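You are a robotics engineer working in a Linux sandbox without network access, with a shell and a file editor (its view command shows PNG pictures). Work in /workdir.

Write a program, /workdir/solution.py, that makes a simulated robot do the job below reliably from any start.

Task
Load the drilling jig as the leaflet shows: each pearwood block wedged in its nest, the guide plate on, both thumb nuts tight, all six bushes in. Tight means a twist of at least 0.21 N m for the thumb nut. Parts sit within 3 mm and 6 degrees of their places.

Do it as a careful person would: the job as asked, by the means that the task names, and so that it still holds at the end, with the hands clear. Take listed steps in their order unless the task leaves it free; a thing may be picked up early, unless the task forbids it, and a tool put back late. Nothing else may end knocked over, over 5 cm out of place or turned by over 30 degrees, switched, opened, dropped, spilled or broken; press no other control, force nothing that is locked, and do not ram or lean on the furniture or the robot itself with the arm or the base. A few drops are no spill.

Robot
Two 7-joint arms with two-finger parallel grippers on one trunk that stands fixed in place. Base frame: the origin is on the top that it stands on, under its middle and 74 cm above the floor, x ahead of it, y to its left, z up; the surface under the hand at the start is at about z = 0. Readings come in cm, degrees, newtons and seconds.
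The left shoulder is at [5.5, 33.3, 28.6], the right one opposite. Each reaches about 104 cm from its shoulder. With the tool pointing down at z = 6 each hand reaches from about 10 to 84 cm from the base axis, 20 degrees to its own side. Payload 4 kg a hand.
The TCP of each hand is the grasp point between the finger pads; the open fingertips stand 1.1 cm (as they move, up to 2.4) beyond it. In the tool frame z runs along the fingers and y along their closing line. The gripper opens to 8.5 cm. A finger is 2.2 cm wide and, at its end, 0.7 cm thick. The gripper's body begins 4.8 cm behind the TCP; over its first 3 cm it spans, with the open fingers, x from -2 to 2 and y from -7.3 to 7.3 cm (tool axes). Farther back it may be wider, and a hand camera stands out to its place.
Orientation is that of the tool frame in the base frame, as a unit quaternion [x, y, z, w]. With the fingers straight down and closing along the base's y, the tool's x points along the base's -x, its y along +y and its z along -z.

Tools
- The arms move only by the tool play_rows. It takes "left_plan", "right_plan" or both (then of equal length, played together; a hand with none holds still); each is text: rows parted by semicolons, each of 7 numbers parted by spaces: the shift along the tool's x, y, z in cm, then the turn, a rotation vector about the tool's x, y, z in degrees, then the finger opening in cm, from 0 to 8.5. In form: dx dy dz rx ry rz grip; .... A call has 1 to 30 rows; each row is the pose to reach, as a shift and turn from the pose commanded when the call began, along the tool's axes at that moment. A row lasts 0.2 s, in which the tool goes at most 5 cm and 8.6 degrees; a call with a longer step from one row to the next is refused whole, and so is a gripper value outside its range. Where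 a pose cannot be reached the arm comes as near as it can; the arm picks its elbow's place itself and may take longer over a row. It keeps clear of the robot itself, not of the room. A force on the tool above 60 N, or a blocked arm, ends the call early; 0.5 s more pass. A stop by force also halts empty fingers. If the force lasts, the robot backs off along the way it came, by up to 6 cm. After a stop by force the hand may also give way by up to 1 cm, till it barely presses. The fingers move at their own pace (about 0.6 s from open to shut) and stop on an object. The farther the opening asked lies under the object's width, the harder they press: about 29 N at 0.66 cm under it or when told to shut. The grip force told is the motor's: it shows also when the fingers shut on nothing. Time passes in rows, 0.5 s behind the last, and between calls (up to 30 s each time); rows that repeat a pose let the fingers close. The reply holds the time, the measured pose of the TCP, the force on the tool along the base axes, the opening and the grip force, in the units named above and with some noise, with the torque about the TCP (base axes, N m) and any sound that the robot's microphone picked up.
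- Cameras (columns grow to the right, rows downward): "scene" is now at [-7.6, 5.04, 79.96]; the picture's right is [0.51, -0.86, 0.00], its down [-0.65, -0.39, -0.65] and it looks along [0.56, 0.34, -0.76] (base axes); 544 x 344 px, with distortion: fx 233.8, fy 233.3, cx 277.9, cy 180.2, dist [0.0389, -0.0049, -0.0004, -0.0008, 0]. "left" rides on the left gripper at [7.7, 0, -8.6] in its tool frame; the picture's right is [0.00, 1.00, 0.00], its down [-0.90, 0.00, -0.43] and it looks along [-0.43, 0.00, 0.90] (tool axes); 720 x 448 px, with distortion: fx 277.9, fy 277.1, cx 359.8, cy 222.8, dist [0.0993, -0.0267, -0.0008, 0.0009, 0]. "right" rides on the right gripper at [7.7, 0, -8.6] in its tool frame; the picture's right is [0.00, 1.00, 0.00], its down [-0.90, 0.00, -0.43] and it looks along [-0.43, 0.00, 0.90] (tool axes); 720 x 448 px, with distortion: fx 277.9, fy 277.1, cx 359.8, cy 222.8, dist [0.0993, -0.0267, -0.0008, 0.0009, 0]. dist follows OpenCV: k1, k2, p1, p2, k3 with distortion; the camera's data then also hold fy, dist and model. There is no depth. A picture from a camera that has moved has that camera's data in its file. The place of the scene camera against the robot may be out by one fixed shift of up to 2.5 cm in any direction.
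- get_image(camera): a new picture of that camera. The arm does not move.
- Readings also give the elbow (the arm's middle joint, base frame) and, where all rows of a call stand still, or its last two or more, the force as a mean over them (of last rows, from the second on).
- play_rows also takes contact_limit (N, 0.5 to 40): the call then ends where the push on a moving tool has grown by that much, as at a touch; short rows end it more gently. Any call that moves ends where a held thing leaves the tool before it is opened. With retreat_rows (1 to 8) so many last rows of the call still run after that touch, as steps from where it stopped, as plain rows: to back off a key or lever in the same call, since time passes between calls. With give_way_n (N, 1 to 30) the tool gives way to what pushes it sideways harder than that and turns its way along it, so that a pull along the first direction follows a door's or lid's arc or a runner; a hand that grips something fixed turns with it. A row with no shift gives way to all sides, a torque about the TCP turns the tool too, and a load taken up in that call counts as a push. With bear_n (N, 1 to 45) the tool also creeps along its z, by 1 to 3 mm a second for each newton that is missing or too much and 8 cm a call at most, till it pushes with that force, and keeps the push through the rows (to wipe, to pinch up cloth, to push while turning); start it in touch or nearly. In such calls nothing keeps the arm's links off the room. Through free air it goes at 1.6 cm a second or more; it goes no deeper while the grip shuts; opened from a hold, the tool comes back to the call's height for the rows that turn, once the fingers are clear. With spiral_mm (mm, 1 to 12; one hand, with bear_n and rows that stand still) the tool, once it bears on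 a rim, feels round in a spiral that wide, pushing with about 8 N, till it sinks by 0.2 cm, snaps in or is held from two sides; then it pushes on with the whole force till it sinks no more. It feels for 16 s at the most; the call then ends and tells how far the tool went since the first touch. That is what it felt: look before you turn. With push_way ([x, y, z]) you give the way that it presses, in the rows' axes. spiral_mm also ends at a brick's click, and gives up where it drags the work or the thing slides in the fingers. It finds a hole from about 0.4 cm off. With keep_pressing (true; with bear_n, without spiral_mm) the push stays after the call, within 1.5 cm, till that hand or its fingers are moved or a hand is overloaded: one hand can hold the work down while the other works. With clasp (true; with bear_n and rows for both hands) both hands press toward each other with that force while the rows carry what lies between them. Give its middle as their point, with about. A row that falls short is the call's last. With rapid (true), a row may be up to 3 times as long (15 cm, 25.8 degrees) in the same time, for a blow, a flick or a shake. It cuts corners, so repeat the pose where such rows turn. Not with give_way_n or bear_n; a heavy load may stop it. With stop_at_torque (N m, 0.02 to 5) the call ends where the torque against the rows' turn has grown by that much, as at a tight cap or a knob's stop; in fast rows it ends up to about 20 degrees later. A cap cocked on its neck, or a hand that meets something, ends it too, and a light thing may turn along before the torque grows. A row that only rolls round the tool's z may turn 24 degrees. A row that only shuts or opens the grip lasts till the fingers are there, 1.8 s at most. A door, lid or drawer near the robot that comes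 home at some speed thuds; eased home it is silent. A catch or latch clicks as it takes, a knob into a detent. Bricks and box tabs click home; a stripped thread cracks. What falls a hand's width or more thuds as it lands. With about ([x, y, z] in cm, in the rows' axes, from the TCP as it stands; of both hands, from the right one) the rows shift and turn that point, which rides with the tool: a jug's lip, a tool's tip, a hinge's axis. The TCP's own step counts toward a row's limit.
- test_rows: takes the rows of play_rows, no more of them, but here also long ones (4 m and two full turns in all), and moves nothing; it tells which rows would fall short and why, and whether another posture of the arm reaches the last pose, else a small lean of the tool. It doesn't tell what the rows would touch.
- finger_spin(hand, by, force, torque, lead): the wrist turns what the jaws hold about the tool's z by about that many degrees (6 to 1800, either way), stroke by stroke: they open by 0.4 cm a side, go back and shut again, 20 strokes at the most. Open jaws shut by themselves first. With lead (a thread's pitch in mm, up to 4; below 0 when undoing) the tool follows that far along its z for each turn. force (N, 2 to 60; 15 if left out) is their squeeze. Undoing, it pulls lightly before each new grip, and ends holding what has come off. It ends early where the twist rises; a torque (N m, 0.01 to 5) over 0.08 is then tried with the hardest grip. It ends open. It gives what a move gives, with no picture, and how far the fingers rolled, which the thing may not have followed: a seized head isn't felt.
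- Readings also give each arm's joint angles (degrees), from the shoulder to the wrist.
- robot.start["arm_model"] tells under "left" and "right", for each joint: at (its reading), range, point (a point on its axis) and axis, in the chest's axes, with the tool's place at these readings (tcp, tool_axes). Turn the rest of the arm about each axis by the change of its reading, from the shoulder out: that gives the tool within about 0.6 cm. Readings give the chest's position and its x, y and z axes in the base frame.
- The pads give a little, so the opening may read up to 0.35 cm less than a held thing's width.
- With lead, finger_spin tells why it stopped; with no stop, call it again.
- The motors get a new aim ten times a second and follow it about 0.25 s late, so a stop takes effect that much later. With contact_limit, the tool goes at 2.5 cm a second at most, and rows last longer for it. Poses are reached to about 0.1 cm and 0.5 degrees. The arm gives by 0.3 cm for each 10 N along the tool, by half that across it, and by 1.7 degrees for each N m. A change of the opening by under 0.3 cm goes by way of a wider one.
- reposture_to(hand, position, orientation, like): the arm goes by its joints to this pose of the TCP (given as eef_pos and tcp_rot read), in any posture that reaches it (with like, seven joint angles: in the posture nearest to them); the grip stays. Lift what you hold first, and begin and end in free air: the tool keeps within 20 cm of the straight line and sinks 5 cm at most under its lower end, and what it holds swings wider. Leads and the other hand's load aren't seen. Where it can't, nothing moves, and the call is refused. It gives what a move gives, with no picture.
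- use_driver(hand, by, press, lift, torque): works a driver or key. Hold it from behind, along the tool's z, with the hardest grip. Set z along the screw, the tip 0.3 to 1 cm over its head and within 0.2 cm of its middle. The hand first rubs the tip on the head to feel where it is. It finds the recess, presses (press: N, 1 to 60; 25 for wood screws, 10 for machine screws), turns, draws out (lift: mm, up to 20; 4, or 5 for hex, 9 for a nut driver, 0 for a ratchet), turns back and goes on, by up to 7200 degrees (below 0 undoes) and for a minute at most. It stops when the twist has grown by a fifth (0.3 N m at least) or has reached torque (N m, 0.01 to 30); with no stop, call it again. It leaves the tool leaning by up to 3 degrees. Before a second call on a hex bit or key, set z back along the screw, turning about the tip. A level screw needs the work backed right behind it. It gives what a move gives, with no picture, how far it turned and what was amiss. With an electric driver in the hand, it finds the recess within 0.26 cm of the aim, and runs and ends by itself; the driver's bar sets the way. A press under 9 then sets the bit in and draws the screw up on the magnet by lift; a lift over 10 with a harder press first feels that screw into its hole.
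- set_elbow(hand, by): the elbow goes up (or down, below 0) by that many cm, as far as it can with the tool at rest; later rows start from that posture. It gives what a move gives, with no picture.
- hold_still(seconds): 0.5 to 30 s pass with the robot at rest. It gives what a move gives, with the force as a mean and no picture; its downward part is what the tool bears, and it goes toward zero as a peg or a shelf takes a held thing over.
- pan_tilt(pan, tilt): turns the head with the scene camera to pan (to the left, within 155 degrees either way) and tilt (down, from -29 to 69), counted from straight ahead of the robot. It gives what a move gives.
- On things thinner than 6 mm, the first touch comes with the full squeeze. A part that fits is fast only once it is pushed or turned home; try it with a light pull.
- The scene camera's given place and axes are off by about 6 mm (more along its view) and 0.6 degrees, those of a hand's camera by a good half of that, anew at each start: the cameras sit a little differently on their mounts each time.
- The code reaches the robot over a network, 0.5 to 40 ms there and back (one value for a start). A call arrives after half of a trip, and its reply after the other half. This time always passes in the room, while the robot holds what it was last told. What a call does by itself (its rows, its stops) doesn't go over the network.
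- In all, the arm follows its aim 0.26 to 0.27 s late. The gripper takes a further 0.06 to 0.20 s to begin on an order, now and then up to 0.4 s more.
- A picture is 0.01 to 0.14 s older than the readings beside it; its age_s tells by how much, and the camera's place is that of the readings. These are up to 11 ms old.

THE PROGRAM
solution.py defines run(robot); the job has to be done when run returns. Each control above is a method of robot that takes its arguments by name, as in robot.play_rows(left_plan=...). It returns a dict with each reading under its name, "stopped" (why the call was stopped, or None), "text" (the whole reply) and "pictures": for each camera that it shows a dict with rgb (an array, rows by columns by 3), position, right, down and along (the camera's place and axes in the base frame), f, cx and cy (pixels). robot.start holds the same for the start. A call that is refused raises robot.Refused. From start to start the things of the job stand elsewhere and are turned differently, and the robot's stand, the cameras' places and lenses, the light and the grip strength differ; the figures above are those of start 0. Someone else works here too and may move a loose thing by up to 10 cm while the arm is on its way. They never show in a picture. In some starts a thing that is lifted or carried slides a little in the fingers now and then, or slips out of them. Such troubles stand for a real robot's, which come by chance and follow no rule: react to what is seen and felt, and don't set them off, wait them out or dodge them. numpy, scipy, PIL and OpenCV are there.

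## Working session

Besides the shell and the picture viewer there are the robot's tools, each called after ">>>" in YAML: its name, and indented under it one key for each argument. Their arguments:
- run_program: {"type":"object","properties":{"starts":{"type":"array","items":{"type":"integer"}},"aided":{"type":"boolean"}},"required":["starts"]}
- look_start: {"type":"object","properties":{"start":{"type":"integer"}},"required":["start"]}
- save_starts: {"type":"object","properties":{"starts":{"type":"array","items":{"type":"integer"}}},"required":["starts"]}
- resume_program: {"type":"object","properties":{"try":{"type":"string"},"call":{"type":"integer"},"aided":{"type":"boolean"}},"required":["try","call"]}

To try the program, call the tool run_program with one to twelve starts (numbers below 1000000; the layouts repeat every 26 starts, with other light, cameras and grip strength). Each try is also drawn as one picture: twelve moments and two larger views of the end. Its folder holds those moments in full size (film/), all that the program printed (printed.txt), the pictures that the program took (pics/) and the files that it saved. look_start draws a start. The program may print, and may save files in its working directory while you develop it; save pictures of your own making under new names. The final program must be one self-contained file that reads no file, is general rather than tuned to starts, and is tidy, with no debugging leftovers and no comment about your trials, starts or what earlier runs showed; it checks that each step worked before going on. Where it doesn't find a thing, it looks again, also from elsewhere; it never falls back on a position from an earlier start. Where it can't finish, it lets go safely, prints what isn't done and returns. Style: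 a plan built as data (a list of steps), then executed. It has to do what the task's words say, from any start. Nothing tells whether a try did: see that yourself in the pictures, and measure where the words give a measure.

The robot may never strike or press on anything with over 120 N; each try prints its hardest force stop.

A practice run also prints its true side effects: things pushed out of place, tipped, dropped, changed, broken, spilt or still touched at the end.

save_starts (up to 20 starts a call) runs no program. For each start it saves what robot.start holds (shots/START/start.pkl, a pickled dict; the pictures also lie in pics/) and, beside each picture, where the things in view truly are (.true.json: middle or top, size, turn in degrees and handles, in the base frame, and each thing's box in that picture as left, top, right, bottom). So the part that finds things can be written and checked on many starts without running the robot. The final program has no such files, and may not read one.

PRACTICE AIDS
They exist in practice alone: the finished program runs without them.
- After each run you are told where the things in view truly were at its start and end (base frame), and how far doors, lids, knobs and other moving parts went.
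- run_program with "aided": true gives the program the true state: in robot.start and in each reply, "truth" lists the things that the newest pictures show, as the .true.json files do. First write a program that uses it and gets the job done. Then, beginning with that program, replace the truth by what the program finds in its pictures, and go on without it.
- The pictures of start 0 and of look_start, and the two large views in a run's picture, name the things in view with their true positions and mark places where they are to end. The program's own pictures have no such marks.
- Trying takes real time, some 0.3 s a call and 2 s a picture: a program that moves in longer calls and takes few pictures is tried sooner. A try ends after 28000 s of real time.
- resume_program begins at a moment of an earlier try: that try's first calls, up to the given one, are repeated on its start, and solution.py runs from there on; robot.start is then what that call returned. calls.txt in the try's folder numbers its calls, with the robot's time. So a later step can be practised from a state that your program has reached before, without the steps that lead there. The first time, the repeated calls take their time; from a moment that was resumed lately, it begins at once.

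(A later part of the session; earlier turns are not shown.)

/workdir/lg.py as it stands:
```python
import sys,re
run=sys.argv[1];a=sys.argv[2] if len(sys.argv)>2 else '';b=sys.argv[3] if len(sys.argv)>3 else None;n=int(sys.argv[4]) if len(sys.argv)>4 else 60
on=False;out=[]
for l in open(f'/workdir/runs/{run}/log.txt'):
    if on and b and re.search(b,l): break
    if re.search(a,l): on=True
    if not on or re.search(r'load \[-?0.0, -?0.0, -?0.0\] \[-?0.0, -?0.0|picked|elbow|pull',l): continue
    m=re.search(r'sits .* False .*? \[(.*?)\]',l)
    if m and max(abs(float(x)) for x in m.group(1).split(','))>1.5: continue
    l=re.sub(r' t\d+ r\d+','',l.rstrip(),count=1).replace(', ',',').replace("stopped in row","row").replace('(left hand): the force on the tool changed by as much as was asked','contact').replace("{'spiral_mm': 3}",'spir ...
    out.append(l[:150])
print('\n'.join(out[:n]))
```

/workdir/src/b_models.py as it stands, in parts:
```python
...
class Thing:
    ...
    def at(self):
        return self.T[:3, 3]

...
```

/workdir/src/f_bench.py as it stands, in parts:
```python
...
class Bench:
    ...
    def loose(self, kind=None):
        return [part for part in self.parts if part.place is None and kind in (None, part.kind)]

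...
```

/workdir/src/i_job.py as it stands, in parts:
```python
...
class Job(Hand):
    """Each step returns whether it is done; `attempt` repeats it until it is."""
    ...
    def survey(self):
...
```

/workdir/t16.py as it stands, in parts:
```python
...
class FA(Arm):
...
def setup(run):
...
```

```bash
cd /workdir; cat > t23.py <<'E'
from t16 import *
import resource
KIND={'pearwood block':'block','locking wedge':'wedge','small drill bush':'small bush','large drill bush':'large bush','thumb nut':'nut','guide plate':'plate'}
for run in sys.argv[1:]:
    b,views,close,tr=setup(run);t0=time.process_time()
    J=Job.__new__(Job);J.bench=b;J.arm=FA();J.arm.camera=views[0].camera;J.survey_views=lambda:views;it=iter([close[:3],close[3:6],close[6:]]);J.look_at=lambda *a,**k:next(it)
    J.survey();out=[]
    for p in b.parts:
        l=[t for t in tr if KIND.get(t['name'])==p.kind];e=min(np.linalg.norm(p.at-t['centre']) for t in l)
        if e>.45 or p.score<.28: out.append((p.kind,p.at.round(1).tolist(),round(float(p.score),2),round(float(e),1)))
    print(run[5:],len(b.parts),[(t.kind[:4],t.at[:2].round().tolist()) for t in b.fixtures[2:]],'plate %.2f'%b.loose('plate')[0].score,out,'%.0fs %dMB'%(time.process_time()-t0,resource.getrusage(resource.RUSAGE_SELF).ru_maxrss/1024),flush=True)
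E
export OMP_NUM_THREADS=1; (python3 t23.py runs/016_* runs/022_start22 runs/017_start1[15] > /tmp/o1 2>&1 &  python3 t23.py runs/017_start16 runs/017_start[2458]* > /tmp/o2 2>&1; wait); cat /tmp/o1 /tmp/o2
```

```text
016_start0 17 [('nut ', [30.0, 31.0]), ('slot', [27.0, 95.0]), ('leaf', [51.0, -9.0]), ('leaf', [51.0, 60.0]), ('stan', [22.0, 56.0])] plate 0.57 [('wedge', [26.0, 66.2, 0.8], 0.37, 0.5)] 50s 249MB
016_start1 17 [('nut ', [30.0, 21.0]), ('slot', [27.0, 85.0]), ('leaf', [53.0, 47.0]), ('stan', [22.0, 46.0])] plate 0.61 [] 53s 265MB
016_start13 17 [('nut ', [29.0, 21.0]), ('slot', [26.0, 85.0]), ('leaf', [50.0, 47.0]), ('stan', [22.0, 46.0])] plate 0.53 [] 50s 269MB
016_start19 17 [('nut ', [30.0, 21.0]), ('slot', [27.0, 85.0]), ('leaf', [52.0, 44.0]), ('stan', [22.0, 46.0])] plate 0.59 [] 51s 271MB
022_start22 17 [('nut ', [29.0, 21.0]), ('slot', [26.0, 84.0]), ('leaf', [50.0, 37.0]), ('stan', [22.0, 46.0])] plate 0.57 [] 49s 271MB
017_start11 17 [('nut ', [30.0, 31.0]), ('slot', [27.0, 94.0]), ('leaf', [51.0, 49.0]), ('stan', [22.0, 56.0])] plate 0.53 [('wedge', [26.0, 57.4, 1.7], 0.37, 0.5)] 52s 316MB
017_start15 17 [('nut ', [30.0, 26.0]), ('slot', [27.0, 89.0]), ('leaf', [53.0, 60.0]), ('leaf', [51.0, -14.0]), ('stan', [22.0, 51.0])] plate 0.58 [] 51s 316MB
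017_start16 17 [('nut ', [29.0, 31.0]), ('slot', [26.0, 95.0]), ('leaf', [51.0, 51.0]), ('leaf', [51.0, -9.0]), ('stan', [22.0, 56.0])] plate 0.52 [] 47s 260MB
017_start2 17 [('nut ', [29.0, 21.0]), ('slot', [26.0, 85.0]), ('leaf', [45.0, 52.0]), ('stan', [22.0, 46.0])] plate 0.57 [] 51s 270MB
017_start21 17 [('nut ', [29.0, 21.0]), ('slot', [26.0, 85.0]), ('leaf', [51.0, 38.0]), ('stan', [22.0, 46.0])] plate 0.60 [] 53s 270MB
017_start4 17 [('nut ', [30.0, 21.0]), ('slot', [27.0, 85.0]), ('leaf', [49.0, 44.0]), ('stan', [22.0, 46.0])] plate 0.55 [] 50s 270MB
017_start5 17 [('nut ', [30.0, 21.0]), ('slot', [27.0, 85.0]), ('leaf', [51.0, 40.0]), ('stan', [22.0, 46.0])] plate 0.57 [('nut', [31.6, 18.5, 2.0], 0.27, 0.2)] 48s 273MB
017_start8 17 [('nut ', [29.0, 21.0]), ('slot', [26.0, 84.0]), ('leaf', [52.0, 51.0]), ('stan', [22.0, 46.0])] plate 0.58 [('nut', [36.9, 17.1, 2.9], 0.5, 8.5)] 55s 273MB
```

>>> run_program:
  starts: [6,7,9,10,17,18,20,25]
  aided: true

```text
start 6: the program ran to its end; ended at 1640 s after 943 calls; force stops 0; side effects: none; picture: runs/023_start6/film.png
truly, at the start (base frame, cm): pearwood block middle [20.6, 73.6, 2.3], turned -23.0 degrees; locking wedge middle [47.6, 43.9, 2.0], turned -9.0 degrees; pearwood block middle [41.3, 72.0, 1.3], turned 152.0 degrees; locking wedge middle [42.9, 80.7, 2.0], turned -10.0 degrees; pearwood block middle [46.0, 53.0, 1.3], turned 3.0 degrees; locking wedge middle [24.5, 96.0, 2.0], turned 126.0 degrees; pearwood block middle [30.0, 66.9, 2.3], turned -44.0 degrees; locking wedge middle [40.8, 88.8, 2.0], turned 177.0 degrees; guide plate middle [22.1, 45.9, 1.7], turned -89.0 degrees; small drill bush middle [41.0, 49.4, 1.1], turned -74.0 degrees; small drill bush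 middle [13.9, 57.9, 1.1], turned -176.0 degrees; small drill bush middle [35.7, 27.8, 1.1], turned 27.0 degrees; small drill bush middle [27.9, 27.5, 1.1], turned 40.0 degrees; large drill bush middle [43.0, 36.6, 1.1], turned 2.0 degrees; large drill bush middle [44.1, 28.7, 1.1], turned -41.0 degrees; thumb nut middle [35.3, 23.2, 2.8], turned -94.0 degrees
truly, at the end (base frame, cm): pearwood block middle [33.1, 54.5, 3.5], turned 95.0 degrees; locking wedge middle [30.3, 42.8, 5.1], turned 90.0 degrees; pearwood block middle [33.1, 49.2, 4.4], turned 90.0 degrees; locking wedge middle [30.3, 54.4, 3.2], turned -90.0 degrees; pearwood block middle [33.0, 42.8, 4.4], turned 0.0 degrees; locking wedge middle [30.3, 49.2, 5.1], turned 90.0 degrees; pearwood block middle [33.0, 37.5, 3.5], turned -55.0 degrees; locking wedge middle [30.3, 37.4, 3.2], turned 91.0 degrees; guide plate middle [33.7, 46.0, 6.5], turned -90.0 degrees; small drill bush middle [33.8, 50.4, 7.0], turned -75.0 degrees; small drill bush middle [33.7, 44.0, 7.0], turned 123.0 degrees; small drill bush middle [33.7, 47.9, 7.0], turned -154.0 degrees; small drill bush middle [33.7, 41.5, 7.0], turned -153.0 degrees; large drill bush middle [33.8, 54.5, 7.0], turned 46.0 degrees; large drill bush middle [33.7, 37.5, 7.0], turned -7.0 degrees; thumb nut middle [33.8, 32.0, 7.7], turned -125.0 degrees
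The jig is loaded.
calls 943 pics 162 clock 1640 real 1816

start 7: the program ran to its end; ended at 1982 s after 1222 calls; force stops 0; side effects: none; picture: runs/023_start7/film.png
truly, at the start (base frame, cm): pearwood block middle [23.1, 73.3, 2.3], turned -1.0 degrees; locking wedge middle [50.3, 86.3, 2.0], turned 122.0 degrees; pearwood block middle [43.5, 53.8, 1.3], turned -95.0 degrees; locking wedge middle [41.4, 83.3, 2.0], turned -44.0 degrees; pearwood block middle [12.9, 45.5, 1.3], turned 102.0 degrees; locking wedge middle [27.1, 64.0, 2.0], turned 74.0 degrees; pearwood block middle [41.7, 68.8, 2.3], turned -94.0 degrees; locking wedge middle [21.5, 65.6, 2.0], turned -109.0 degrees; guide plate middle [22.1, 46.0, 1.7], turned -90.0 degrees; small drill bush middle [17.3, 50.8, 1.1], turned -172.0 degrees; small drill bush middle [42.4, 44.5, 1.1], turned -172.0 degrees; small drill bush middle [11.0, 39.8, 1.1], turned -77.0 degrees; small drill bush middle [42.4, 39.2, 1.1], turned -48.0 degrees; large drill bush middle [17.1, 22.4, 1.1], turned -26.0 degrees; large drill bush middle [29.8, 30.9, 1.9], turned 107.0 degrees; thumb nut middle [29.7, 20.1, 2.6], turned -124.0 degrees
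truly, at the end (base frame, cm): pearwood block middle [33.1, 54.5, 3.5], turned 41.0 degrees; locking wedge middle [30.3, 49.3, 5.1], turned 90.0 degrees; pearwood block middle [33.0, 42.8, 4.4], turned -90.0 degrees; locking wedge middle [30.3, 37.6, 3.2], turned -90.0 degrees; pearwood block middle [33.1, 49.2, 4.4], turned 0.0 degrees; locking wedge middle [30.3, 42.7, 5.1], turned 90.0 degrees; pearwood block middle [33.0, 37.5, 3.5], turned -179.0 degrees; locking wedge middle [30.3, 54.5, 3.2], turned -90.0 degrees; guide plate middle [33.7, 46.0, 6.5], turned -90.0 degrees; large drill bush middle [32.8, 11.8, 1.3], turned -25.0 degrees; large drill bush middle [33.8, 54.5, 7.0], turned 153.0 degrees; thumb nut middle [33.8, 32.0, 7.7], turned -46.0 degrees; holly pipe bowl middle [33.7, 9.0, 1.8], turned -3.0 degrees; purpleheart pipe bowl middle [24.5, 9.5, 1.8], turned 7.0 degrees; boxwood pipe bowl middle [32.0, 3.0, 1.8], turned -6.0 degrees; ebony pipe bowl middle [23.5, 3.0, 1.8], turned 2.0 degrees
block 2: the block has moved
guide plate: the plate is not between the fingers as it should be
wedge 1 is not in its place
large bush 2: the large bush is not between the fingers as it should be
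large bush 2: there is no room for the fingers round the large bush
large bush 2: there is no room for the fingers round the large bush
large bush 2: there is no room for the fingers round the large bush
large bush 2: there is no room for the fingers round the large bush
large bush 2: there is no room for the fingers round the large bush
large bush 2: there is no room for the fingers round the large bush
large bush 2: there is no room for the fingers round the large bush
Stopped, since large bush 2 would not go. Not done: large bush 2, last check
calls 1222 pics 246 clock 1982 real 2226

start 9: the program ran to its end; ended at 2340 s after 1175 calls; force stops 0; side effects: none; picture: runs/023_start9/film.png
truly, at the start (base frame, cm): pearwood block middle [11.4, 70.8, 2.3], turned -24.0 degrees; locking wedge middle [40.3, 74.8, 2.0], turned 106.0 degrees; pearwood block middle [8.7, 92.1, 1.3], turned -47.0 degrees; locking wedge middle [14.9, 86.2, 2.0], turned 57.0 degrees; pearwood block middle [43.9, 50.3, 1.3], turned 166.0 degrees; locking wedge middle [43.9, 81.4, 2.0], turned 60.0 degrees; pearwood block middle [43.1, 66.9, 2.3], turned -27.0 degrees; locking wedge middle [30.0, 61.6, 2.8], turned -104.0 degrees; guide plate middle [22.1, 46.0, 1.7], turned -90.0 degrees; small drill bush middle [6.8, 17.3, 1.1], turned 99.0 degrees; small drill bush middle [50.5, 21.4, 1.1], turned -14.0 degrees; small drill bush middle [41.3, 41.5, 1.1], turned -13.0 degrees; large drill bush middle [45.8, 31.1, 1.1], turned -162.0 degrees; large drill bush middle [11.5, 25.4, 1.1], turned 97.0 degrees; thumb nut middle [28.3, 23.3, 2.6], turned -69.0 degrees; thumb nut middle [36.8, 18.4, 3.0], turned -83.0 degrees
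truly, at the end (base frame, cm): pearwood block middle [33.0, 37.5, 3.5], turned 31.0 degrees; locking wedge middle [30.3, 54.5, 3.2], turned 90.0 degrees; pearwood block middle [33.1, 49.2, 4.4], turned -90.0 degrees; locking wedge middle [30.3, 49.2, 5.1], turned 90.0 degrees; pearwood block middle [33.0, 42.8, 4.4], turned 180.0 degrees; locking wedge middle [30.3, 37.5, 3.2], turned 90.0 degrees; pearwood block middle [33.1, 54.5, 3.5], turned 180.0 degrees; locking wedge middle [30.3, 42.6, 5.1], turned -90.0 degrees; guide plate middle [33.8, 46.0, 6.5], turned -90.0 degrees; small drill bush middle [33.8, 48.0, 7.0], turned 74.0 degrees; small drill bush middle [33.8, 50.5, 7.0], turned -135.0 degrees; small drill bush middle [33.8, 44.0, 7.0], turned 15.0 degrees; small drill bush middle [33.8, 41.6, 7.0], turned 63.0 degrees; large drill bush middle [33.8, 37.5, 7.0], turned -132.0 degrees; large drill bush middle [33.8, 54.5, 7.0], turned 136.0 degrees; thumb nut middle [33.8, 60.0, 7.7], turned -18.0 degrees
block 1: the block is not between the fingers as it should be
thumb nut 2: the nut is not between the fingers as it should be
thumb nut 2: the nut does not come tight
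The jig is loaded.
calls 1175 pics 215 clock 2340 real 2555

start 10: the program ran to its end; ended at 1674 s after 967 calls; force stops 0; side effects: none; picture: runs/023_start10/film.png
truly, at the start (base frame, cm): pearwood block middle [9.0, 63.4, 2.3], turned 6.0 degrees; locking wedge middle [42.1, 92.0, 2.0], turned -48.0 degrees; pearwood block middle [7.7, 85.1, 1.3], turned 135.0 degrees; locking wedge middle [22.3, 65.1, 2.0], turned 74.0 degrees; pearwood block middle [46.5, 81.1, 1.3], turned -146.0 degrees; locking wedge middle [16.6, 68.0, 2.0], turned 25.0 degrees; pearwood block middle [40.0, 71.4, 2.3], turned -80.0 degrees; locking wedge middle [26.0, 92.1, 2.0], turned 9.0 degrees; guide plate middle [22.1, 46.0, 1.7], turned -90.0 degrees; small drill bush middle [26.7, 46.1, 1.1], turned 109.0 degrees; small drill bush middle [17.0, 32.0, 1.1], turned -17.0 degrees; small drill bush middle [40.3, 29.1, 1.1], turned -6.0 degrees; small drill bush middle [42.9, 19.5, 1.1], turned -133.0 degrees; large drill bush middle [30.1, 32.4, 1.9], turned -176.0 degrees; large drill bush middle [45.5, 29.4, 1.1], turned -172.0 degrees; thumb nut middle [36.7, 23.5, 3.0], turned -90.0 degrees
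truly, at the end (base frame, cm): pearwood block middle [33.0, 37.5, 3.5], turned 5.0 degrees; locking wedge middle [30.3, 49.2, 5.1], turned -90.0 degrees; pearwood block middle [33.0, 49.2, 4.4], turned 90.0 degrees; locking wedge middle [30.3, 37.4, 3.2], turned 90.0 degrees; pearwood block middle [33.0, 42.8, 4.4], turned 90.0 degrees; locking wedge middle [30.3, 54.5, 3.2], turned -90.0 degrees; pearwood block middle [33.0, 54.5, 3.5], turned 40.0 degrees; locking wedge middle [30.2, 42.8, 5.1], turned 90.0 degrees; guide plate middle [33.7, 46.0, 6.5], turned -90.0 degrees; small drill bush middle [33.7, 41.6, 7.0], turned -161.0 degrees; small drill bush middle [33.7, 48.0, 7.0], turned 106.0 degrees; small drill bush middle [33.7, 44.1, 7.0], turned 9.0 degrees; large drill bush middle [33.7, 54.5, 7.0], turned -133.0 degrees; large drill bush middle [33.7, 37.5, 7.0], turned -144.0 degrees; thumb nut middle [33.7, 32.0, 7.7], turned -92.0 degrees; thumb nut middle [33.8, 60.0, 7.7], turned -48.0 degrees
The jig is loaded.
calls 967 pics 187 clock 1674 real 1872

start 17: the program ran to its end; ended at 1919 s after 1164 calls; force stops 0; side effects: none; picture: runs/023_start17/film.png
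truly, at the start (base frame, cm): pearwood block middle [22.3, 67.9, 2.3], turned 25.0 degrees; locking wedge middle [26.1, 48.5, 2.0], turned -88.0 degrees; pearwood block middle [14.3, 41.8, 1.3], turned 149.0 degrees; locking wedge middle [12.1, 71.2, 2.0], turned -3.0 degrees; pearwood block middle [39.4, 73.4, 1.3], turned 83.0 degrees; locking wedge middle [41.2, 66.4, 2.0], turned -96.0 degrees; pearwood block middle [33.2, 67.6, 2.3], turned -66.0 degrees; locking wedge middle [16.4, 65.5, 2.0], turned -31.0 degrees; guide plate middle [22.1, 46.0, 1.7], turned -90.0 degrees; small drill bush middle [16.1, 32.7, 1.1], turned -147.0 degrees; small drill bush middle [28.1, 28.6, 1.1], turned 167.0 degrees; small drill bush middle [43.6, 40.5, 1.1], turned 82.0 degrees; small drill bush middle [44.8, 26.6, 1.1], turned 172.0 degrees; large drill bush middle [16.3, 23.3, 1.1], turned 50.0 degrees; large drill bush middle [37.1, 34.4, 1.9], turned 125.0 degrees; thumb nut middle [36.7, 23.5, 3.0], turned -90.0 degrees
truly, at the end (base frame, cm): pearwood block middle [33.0, 54.5, 3.5], turned -97.0 degrees; locking wedge middle [30.3, 37.6, 3.2], turned -90.0 degrees; pearwood block middle [33.0, 42.8, 4.4], turned 90.0 degrees; locking wedge middle [30.3, 54.5, 3.2], turned -90.0 degrees; pearwood block middle [33.1, 49.2, 4.4], turned 0.0 degrees; locking wedge middle [30.3, 49.2, 5.1], turned -90.0 degrees; pearwood block middle [33.0, 37.5, 3.5], turned -95.0 degrees; locking wedge middle [30.3, 42.8, 5.1], turned -90.0 degrees; guide plate middle [33.7, 46.0, 6.5], turned -90.0 degrees; small drill bush middle [33.8, 50.5, 7.0], turned -142.0 degrees; small drill bush middle [33.8, 44.0, 7.0], turned -177.0 degrees; small drill bush middle [33.8, 47.9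, 7.0], turned 142.0 degrees; small drill bush middle [33.7, 41.6, 7.0], turned 16.0 degrees; large drill bush middle [33.7, 37.5, 7.0], turned 85.0 degrees; large drill bush middle [33.8, 54.5, 7.8], turned 156.0 degrees; thumb nut middle [33.8, 32.0, 7.7], turned -98.0 degrees
small bush 2: the small bush is not between the fingers as it should be
small bush 2: the small bush is not between the fingers as it should be
The jig is loaded.
calls 1164 pics 209 clock 1919 real 2134

start 18: the program ran to its end; ended at 1761 s after 1040 calls; force stops 0; side effects: none; picture: runs/023_start18/film.png
truly, at the start (base frame, cm): pearwood block middle [16.2, 68.3, 2.3], turned -12.0 degrees; locking wedge middle [19.6, 96.6, 2.0], turned 42.0 degrees; pearwood block middle [45.3, 60.2, 1.3], turned -7.0 degrees; locking wedge middle [41.8, 67.5, 2.0], turned 31.0 degrees; pearwood block middle [14.7, 47.2, 1.3], turned 9.0 degrees; locking wedge middle [35.2, 78.3, 2.0], turned 147.0 degrees; pearwood block middle [32.7, 70.9, 2.3], turned -23.0 degrees; locking wedge middle [11.8, 75.5, 2.0], turned -173.0 degrees; guide plate middle [22.2, 46.2, 1.7], turned -88.0 degrees; small drill bush middle [17.5, 26.8, 0.8], turned 72.0 degrees; small drill bush middle [47.1, 28.0, 1.1], turned -15.0 degrees; small drill bush middle [40.9, 48.2, 1.1], turned -124.0 degrees; small drill bush middle [41.2, 28.1, 1.1], turned 55.0 degrees; large drill bush middle [45.2, 43.5, 1.1], turned -133.0 degrees; large drill bush middle [43.1, 18.8, 1.1], turned 11.0 degrees; thumb nut middle [36.7, 23.5, 3.0], turned -90.0 degrees
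truly, at the end (base frame, cm): pearwood block middle [33.0, 37.5, 3.5], turned -10.0 degrees; locking wedge middle [30.3, 49.2, 5.1], turned 90.0 degrees; pearwood block middle [33.0, 49.2, 4.4], turned 0.0 degrees; locking wedge middle [30.3, 42.9, 5.1], turned 90.0 degrees; pearwood block middle [33.0, 42.8, 4.4], turned -90.0 degrees; locking wedge middle [30.3, 54.4, 3.2], turned 90.0 degrees; pearwood block middle [33.1, 54.5, 3.5], turned -130.0 degrees; locking wedge middle [30.3, 37.5, 3.2], turned 90.0 degrees; guide plate middle [33.8, 46.0, 6.5], turned -90.0 degrees; small drill bush middle [33.8, 41.5, 7.0], turned 167.0 degrees; small drill bush middle [33.8, 48.0, 7.0], turned 91.0 degrees; small drill bush middle [33.8, 44.1, 7.0], turned -139.0 degrees; large drill bush middle [33.8, 37.5, 7.0], turned -99.0 degrees; large drill bush middle [33.9, 54.5, 7.0], turned 80.0 degrees; thumb nut middle [33.8, 32.0, 7.7], turned -109.0 degrees; thumb nut middle [33.8, 60.0, 7.7], turned 44.0 degrees
thumb nut 1: the nut is not between the fingers as it should be
The jig is loaded.
calls 1040 pics 186 clock 1761 real 2034

start 20: the program ran to its end; ended at 1655 s after 949 calls; force stops 0; side effects: none; picture: runs/023_start20/film.png
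truly, at the start (base frame, cm): pearwood block middle [16.9, 79.2, 2.3], turned -34.0 degrees; locking wedge middle [41.1, 85.9, 2.0], turned -84.0 degrees; locking wedge middle [46.2, 71.5, 2.0], turned -60.0 degrees; pearwood block middle [43.9, 63.9, 1.3], turned 19.0 degrees; locking wedge middle [17.1, 86.9, 2.0], turned 66.0 degrees; pearwood block middle [24.3, 75.0, 2.3], turned -35.0 degrees; locking wedge middle [39.1, 70.9, 2.0], turned 116.0 degrees; guide plate middle [22.1, 51.0, 1.7], turned -90.0 degrees; small drill bush middle [40.7, 56.4, 1.1], turned -141.0 degrees; small drill bush middle [25.3, 20.2, 1.1], turned -123.0 degrees; small drill bush middle [40.7, 45.2, 1.1], turned -71.0 degrees; small drill bush middle [31.1, 36.5, 1.9], turned 160.0 degrees; large drill bush middle [48.6, 27.9, 1.1], turned 80.0 degrees; large drill bush middle [42.7, 30.3, 1.1], turned -142.0 degrees; thumb nut middle [27.3, 27.9, 2.6], turned -95.0 degrees; thumb nut middle [36.5, 27.1, 2.8], turned -84.0 degrees
truly, at the end (base frame, cm): pearwood block middle [33.1, 59.5, 3.5], turned -179.0 degrees; locking wedge middle [30.3, 47.8, 5.1], turned -90.0 degrees; pearwood block middle [33.0, 47.8, 4.4], turned 180.0 degrees; locking wedge middle [30.3, 42.5, 3.2], turned -90.0 degrees; pearwood block middle [33.0, 54.2, 4.4], turned 0.0 degrees; locking wedge middle [30.3, 54.2, 5.1], turned 90.0 degrees; pearwood block middle [33.0, 42.5, 3.5], turned 88.0 degrees; guide plate middle [33.7, 50.9, 6.5], turned -90.0 degrees; small drill bush middle [33.7, 49.0, 7.0], turned -140.0 degrees; small drill bush middle [33.7, 46.5, 7.0], turned 47.0 degrees; small drill bush middle [33.7, 52.9, 7.0], turned 4.0 degrees; large drill bush middle [33.8, 59.4,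 7.0], turned 124.0 degrees; large drill bush middle [33.7, 42.4, 7.0], turned -113.0 degrees; thumb nut middle [33.8, 37.0, 7.7], turned -43.0 degrees; holly pipe stem middle [30.9, -36.5, 0.5], turned 9.0 degrees; wax cake middle [22.8, -36.0, 1.5], turned -4.0 degrees
block 4: the block is not between the fingers as it should be
The jig is loaded.
calls 949 pics 171 clock 1655 real 1887

start 25: the program ran to its end; ended at 1790 s after 1018 calls; force stops 0; side effects: none; picture: runs/023_start25/film.png
truly, at the start (base frame, cm): pearwood block middle [13.1, 72.4, 2.3], turned -34.0 degrees; locking wedge middle [12.2, 61.3, 2.0], turned -29.0 degrees; pearwood block middle [14.2, 42.1, 1.3], turned 99.0 degrees; locking wedge middle [16.0, 54.2, 2.0], turned 102.0 degrees; pearwood block middle [9.1, 81.6, 1.3], turned -2.0 degrees; locking wedge middle [42.3, 87.4, 2.0], turned -46.0 degrees; pearwood block middle [23.7, 67.4, 2.3], turned -22.0 degrees; locking wedge middle [28.8, 61.6, 2.8], turned -44.0 degrees; guide plate middle [22.5, 46.1, 1.7], turned -91.0 degrees; small drill bush middle [44.6, 11.8, 1.1], turned 81.0 degrees; small drill bush middle [10.4, 25.8, 1.1], turned -136.0 degrees; small drill bush middle [18.5, 9.0, 1.1], turned -155.0 degrees; small drill bush middle [35.6, 32.4, 1.9], turned -2.0 degrees; large drill bush middle [41.4, 18.8, 1.1], turned 90.0 degrees; large drill bush middle [9.5, 19.4, 1.1], turned -48.0 degrees; thumb nut middle [36.7, 23.5, 3.0], turned -90.0 degrees
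truly, at the end (base frame, cm): pearwood block middle [33.0, 54.5, 3.5], turned -123.0 degrees; locking wedge middle [30.3, 49.0, 5.1], turned -90.0 degrees; pearwood block middle [33.0, 49.2, 4.4], turned 90.0 degrees; locking wedge middle [30.3, 42.7, 5.1], turned 90.0 degrees; pearwood block middle [33.0, 42.8, 4.4], turned -90.0 degrees; locking wedge middle [30.3, 37.5, 3.2], turned -90.0 degrees; pearwood block middle [33.0, 37.5, 3.5], turned -93.0 degrees; locking wedge middle [30.3, 54.5, 3.2], turned -90.0 degrees; guide plate middle [33.8, 46.1, 6.5], turned -90.0 degrees; small drill bush middle [33.7, 41.6, 7.0], turned -160.0 degrees; small drill bush middle [33.8, 44.1, 7.0], turned -87.0 degrees; small drill bush middle [33.8, 48.0, 7.0], turned -19.0 degrees; small drill bush middle [33.8, 50.5, 7.0], turned 35.0 degrees; large drill bush middle [33.8, 54.5, 7.0], turned 137.0 degrees; large drill bush middle [33.7, 37.6, 7.0], turned 66.0 degrees; thumb nut middle [33.8, 32.0, 7.7], turned -92.0 degrees
The jig is loaded.
calls 1018 pics 180 clock 1790 real 2058
```

```bash
cd /workdir; tail -22 /tmp/memlog | sort -k2 -n | tail -2; python3 lg.py 023_start17 '== large bush 1' 'zzz' 50 | cut -c1-135; echo; python3 lg.py 023_start7 '== large bush 2' 'zzz' 22 | cut -c1-135
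```

```text
03:29:21 2026 1958 0.68
03:31:21 2041 1943 0.81
c1014 p182 == large bush 1
c1033 p187 inspect large bush 5 [37.06,34.43,1.98] 0.42 err [-0.04,0.13,0.08] tilt 1/0
c1035 p187 grip large bush lean 1>0 w 3.0 4.2 held [-0.9,0.0,2.61] to [33.8,54.6,7.1]
c1053 p189 load [0.0,0.0,0.68] [0.0,0.0,0.0] err [-0.29,-0.23,-0.66] tilt 0/35
c1057 p189 sink [-0.01,-0.07,0.31]
c1059 p189 let go [-0.05,-0.12,0.27]
c1068 p191 sits large bush 1 True 0.3 170 [0.09,-0.06,-0.18] t6 err [0.08,0.02,-0.93] tilt 6/53
c1068 p191 == large bush 2
c1076 p193 inspect large bush 2 [16.34,23.39,1.1] 0.41 err [0.04,0.09,0.0] tilt 0/0
c1078 p193 grip large bush lean 20>20 w 3.0 4.2 held [0.3,0.0,2.1] to [47.5,22.5,1.1]
c1095 p195 let go [0.06,0.01,-0.01]
c1098 p195 == large bush 2
c1105 p197 inspect large bush 2 [47.55,22.52,1.1] 0.41 err [0.05,0.12,0.0] tilt 0/0
c1107 p197 grip large bush lean 0>0 w 3.0 4.2 held [-0.0,0.0,2.61] to [33.8,37.6,7.0]
c1128 p199 sink [-0.03,0.01,-0.06]
c1130 p199 let go [-0.01,0.0,-0.07]
c1139 p201 sits large bush 2 True 0.75 178 [-0.01,-0.0,0.01] t3 err [0.09,0.08,0.06] tilt 3/0
c1139 p201 == check
c1157 p207 sits small bush 1 True 0.73 156 [-0.01,0.02,0.0] t0 err [-0.01,0.05,0.05] tilt 0/0
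c1157 p207 sits small bush 2 True 0.75 168 [0.0,0.0,0.0] t1 err [-0.01,0.13,0.05] tilt 1/0
c1157 p207 sits small bush 3 True 0.78 168 [-0.03,-0.03,0.02] t1 err [-0.04,0.1,0.07] tilt 1/0
c1157 p207 sits small bush 4 True 0.67 168 [-0.04,-0.01,0.03] t2 err [0.05,0.02,0.08] tilt 2/0
c1157 p207 sits large bush 1 False 0.29 269 [0.02,-0.17,-0.0] t13 err [0.01,-0.09,-0.75] tilt 13/53
c1163 p209 sits large bush 1 True 0.31 194 [0.11,0.0,-0.08] t6 err [0.1,0.08,-0.83] tilt 6/53
c1163 p209 sits large bush 2 True 0.67 325 [-0.02,-0.0,-0.01] t3 err [0.08,0.08,0.04] tilt 3/0

c1049 p195 == large bush 2
c1069 p200 inspect large bush 5 [17.2,22.43,1.1] 0.4 err [0.1,0.03,0.0] tilt 0/0
c1071 p200 grip large bush lean 20>20 w 3.0 4.2 held [0.3,-0.0,2.1] to [45.0,10.0,1.1]
c1081 p201   ! go the large bush is not between the fingers as it should be
c1081 p201   ! install the large bush is not between the fingers as it should be
c1082 p201 search large bush [39.8961373  12.68113737  6.55828538]
c1112 p211 inspect large bush 5 [32.97,11.94,1.54] 0.36 err [0.17,0.14,0.24] tilt 65/69
c1112 p211 found [32.97,11.94,1.54]
c1113 p211 == large bush 2
c1128 p216 inspect large bush 5 [32.91,11.83,1.4] 0.35 err [0.11,0.03,0.1] tilt 69/69
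c1128 p216   ! install there is no room for the fingers round the large bush
c1129 p216 == large bush 2
c1144 p221 inspect large bush 5 [32.9,11.83,1.4] 0.37 err [0.1,0.03,0.1] tilt 68/69
c1144 p221   ! install there is no room for the fingers round the large bush
c1144 p221 == large bush 2
c1159 p226 inspect large bush 5 [32.86,11.8,1.39] 0.38 err [0.06,-0.0,0.09] tilt 70/69
c1159 p226   ! install there is no room for the fingers round the large bush
c1159 p226 == large bush 2
c1174 p231 inspect large bush 5 [32.91,11.84,1.44] 0.37 err [0.11,0.04,0.14] tilt 68/69
c1174 p231   ! install there is no room for the fingers round the large bush
c1175 p231 == large bush 2
c1190 p236 inspect large bush 5 [32.91,11.84,1.41] 0.34 err [0.11,0.04,0.11] tilt 68/69
```

View /workdir/runs/023_start17/film.png

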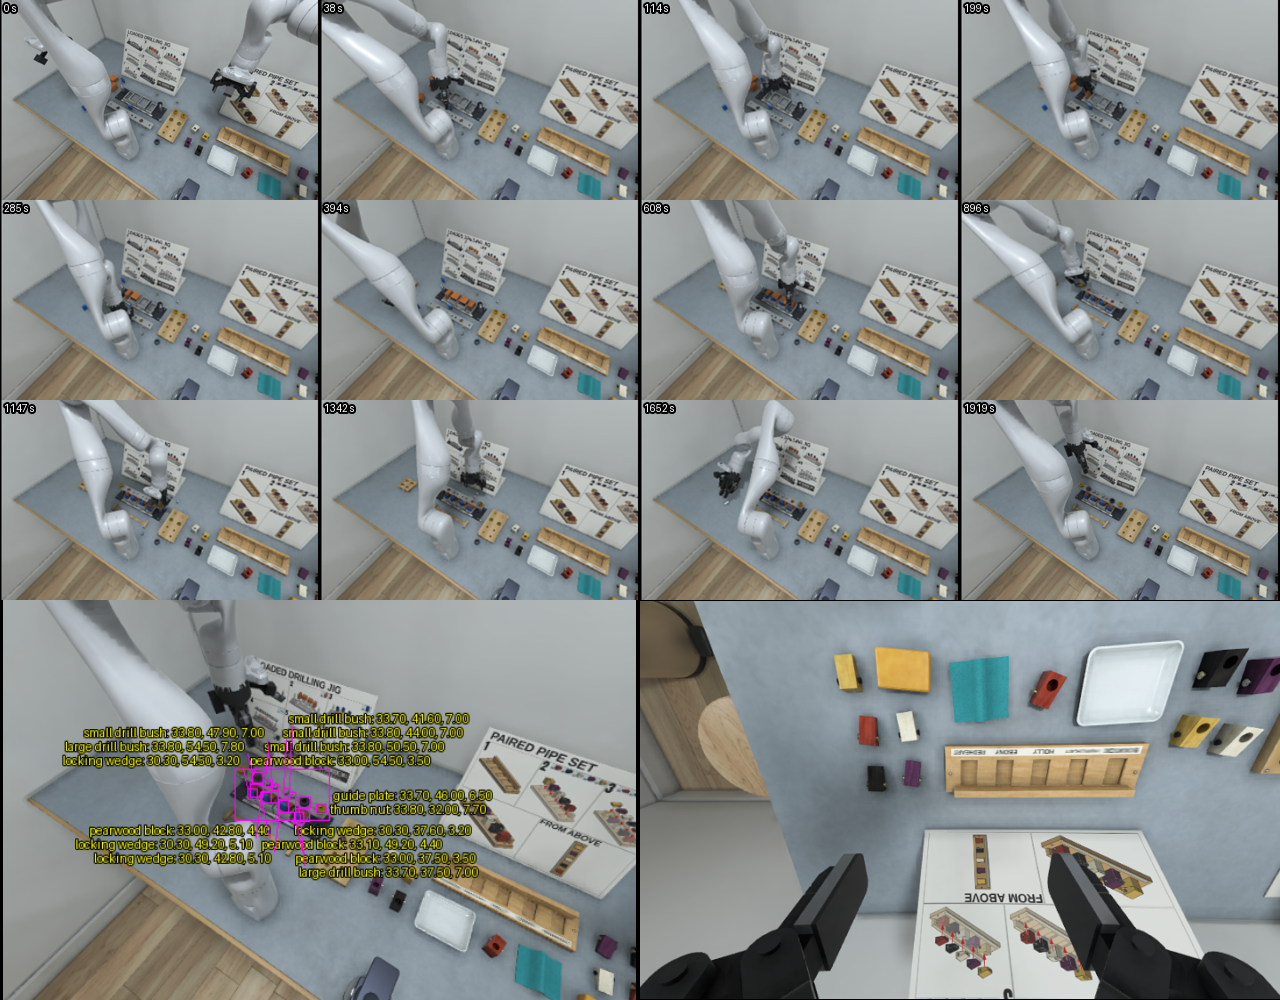

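```bash
cd /workdir; ls; wc -l src/*.py; cat mk.sh; free -m
```

```text
base.py
dev.py
e1.py
e2.py
e3.py
ex1.py
ex2.py
ex3.py
ex4.py
ex5.py
ex6.py
grid.py
inject.py
lg.py
lg.sh
mk.sh
patch.py
pics
resume.py
runs
shots
solution.py
src
src_v17
start0
sub.py
t1.py
t10.py
t11.py
t12.py
t13.py
t14.py
t15.py
t16.py
t17.py
t18.py
t19.py
t2.py
t20.py
t21.py
t22.py
t23.py
t3.py
t4.py
t5.py
t6.py
t7.py
t8.py
t9.py
tab.py
tri0.py
v
  204 src/a_geom.py
  184 src/b_models.py
  177 src/c_fit.py
  277 src/d_find.py
  177 src/e_arm.py
  188 src/f_bench.py
  180 src/g_grasp.py
  288 src/h_hand.py
  359 src/i_job.py
 2034 total
cd /workdir; cat src/[a-z]_*.py ${1-patch.py} > solution.py; python3 -c "import solution"
               total        used        free      shared  buff/cache   available
Mem:            3984         363        3586          13         274        3621
Swap:              0           0           0
```

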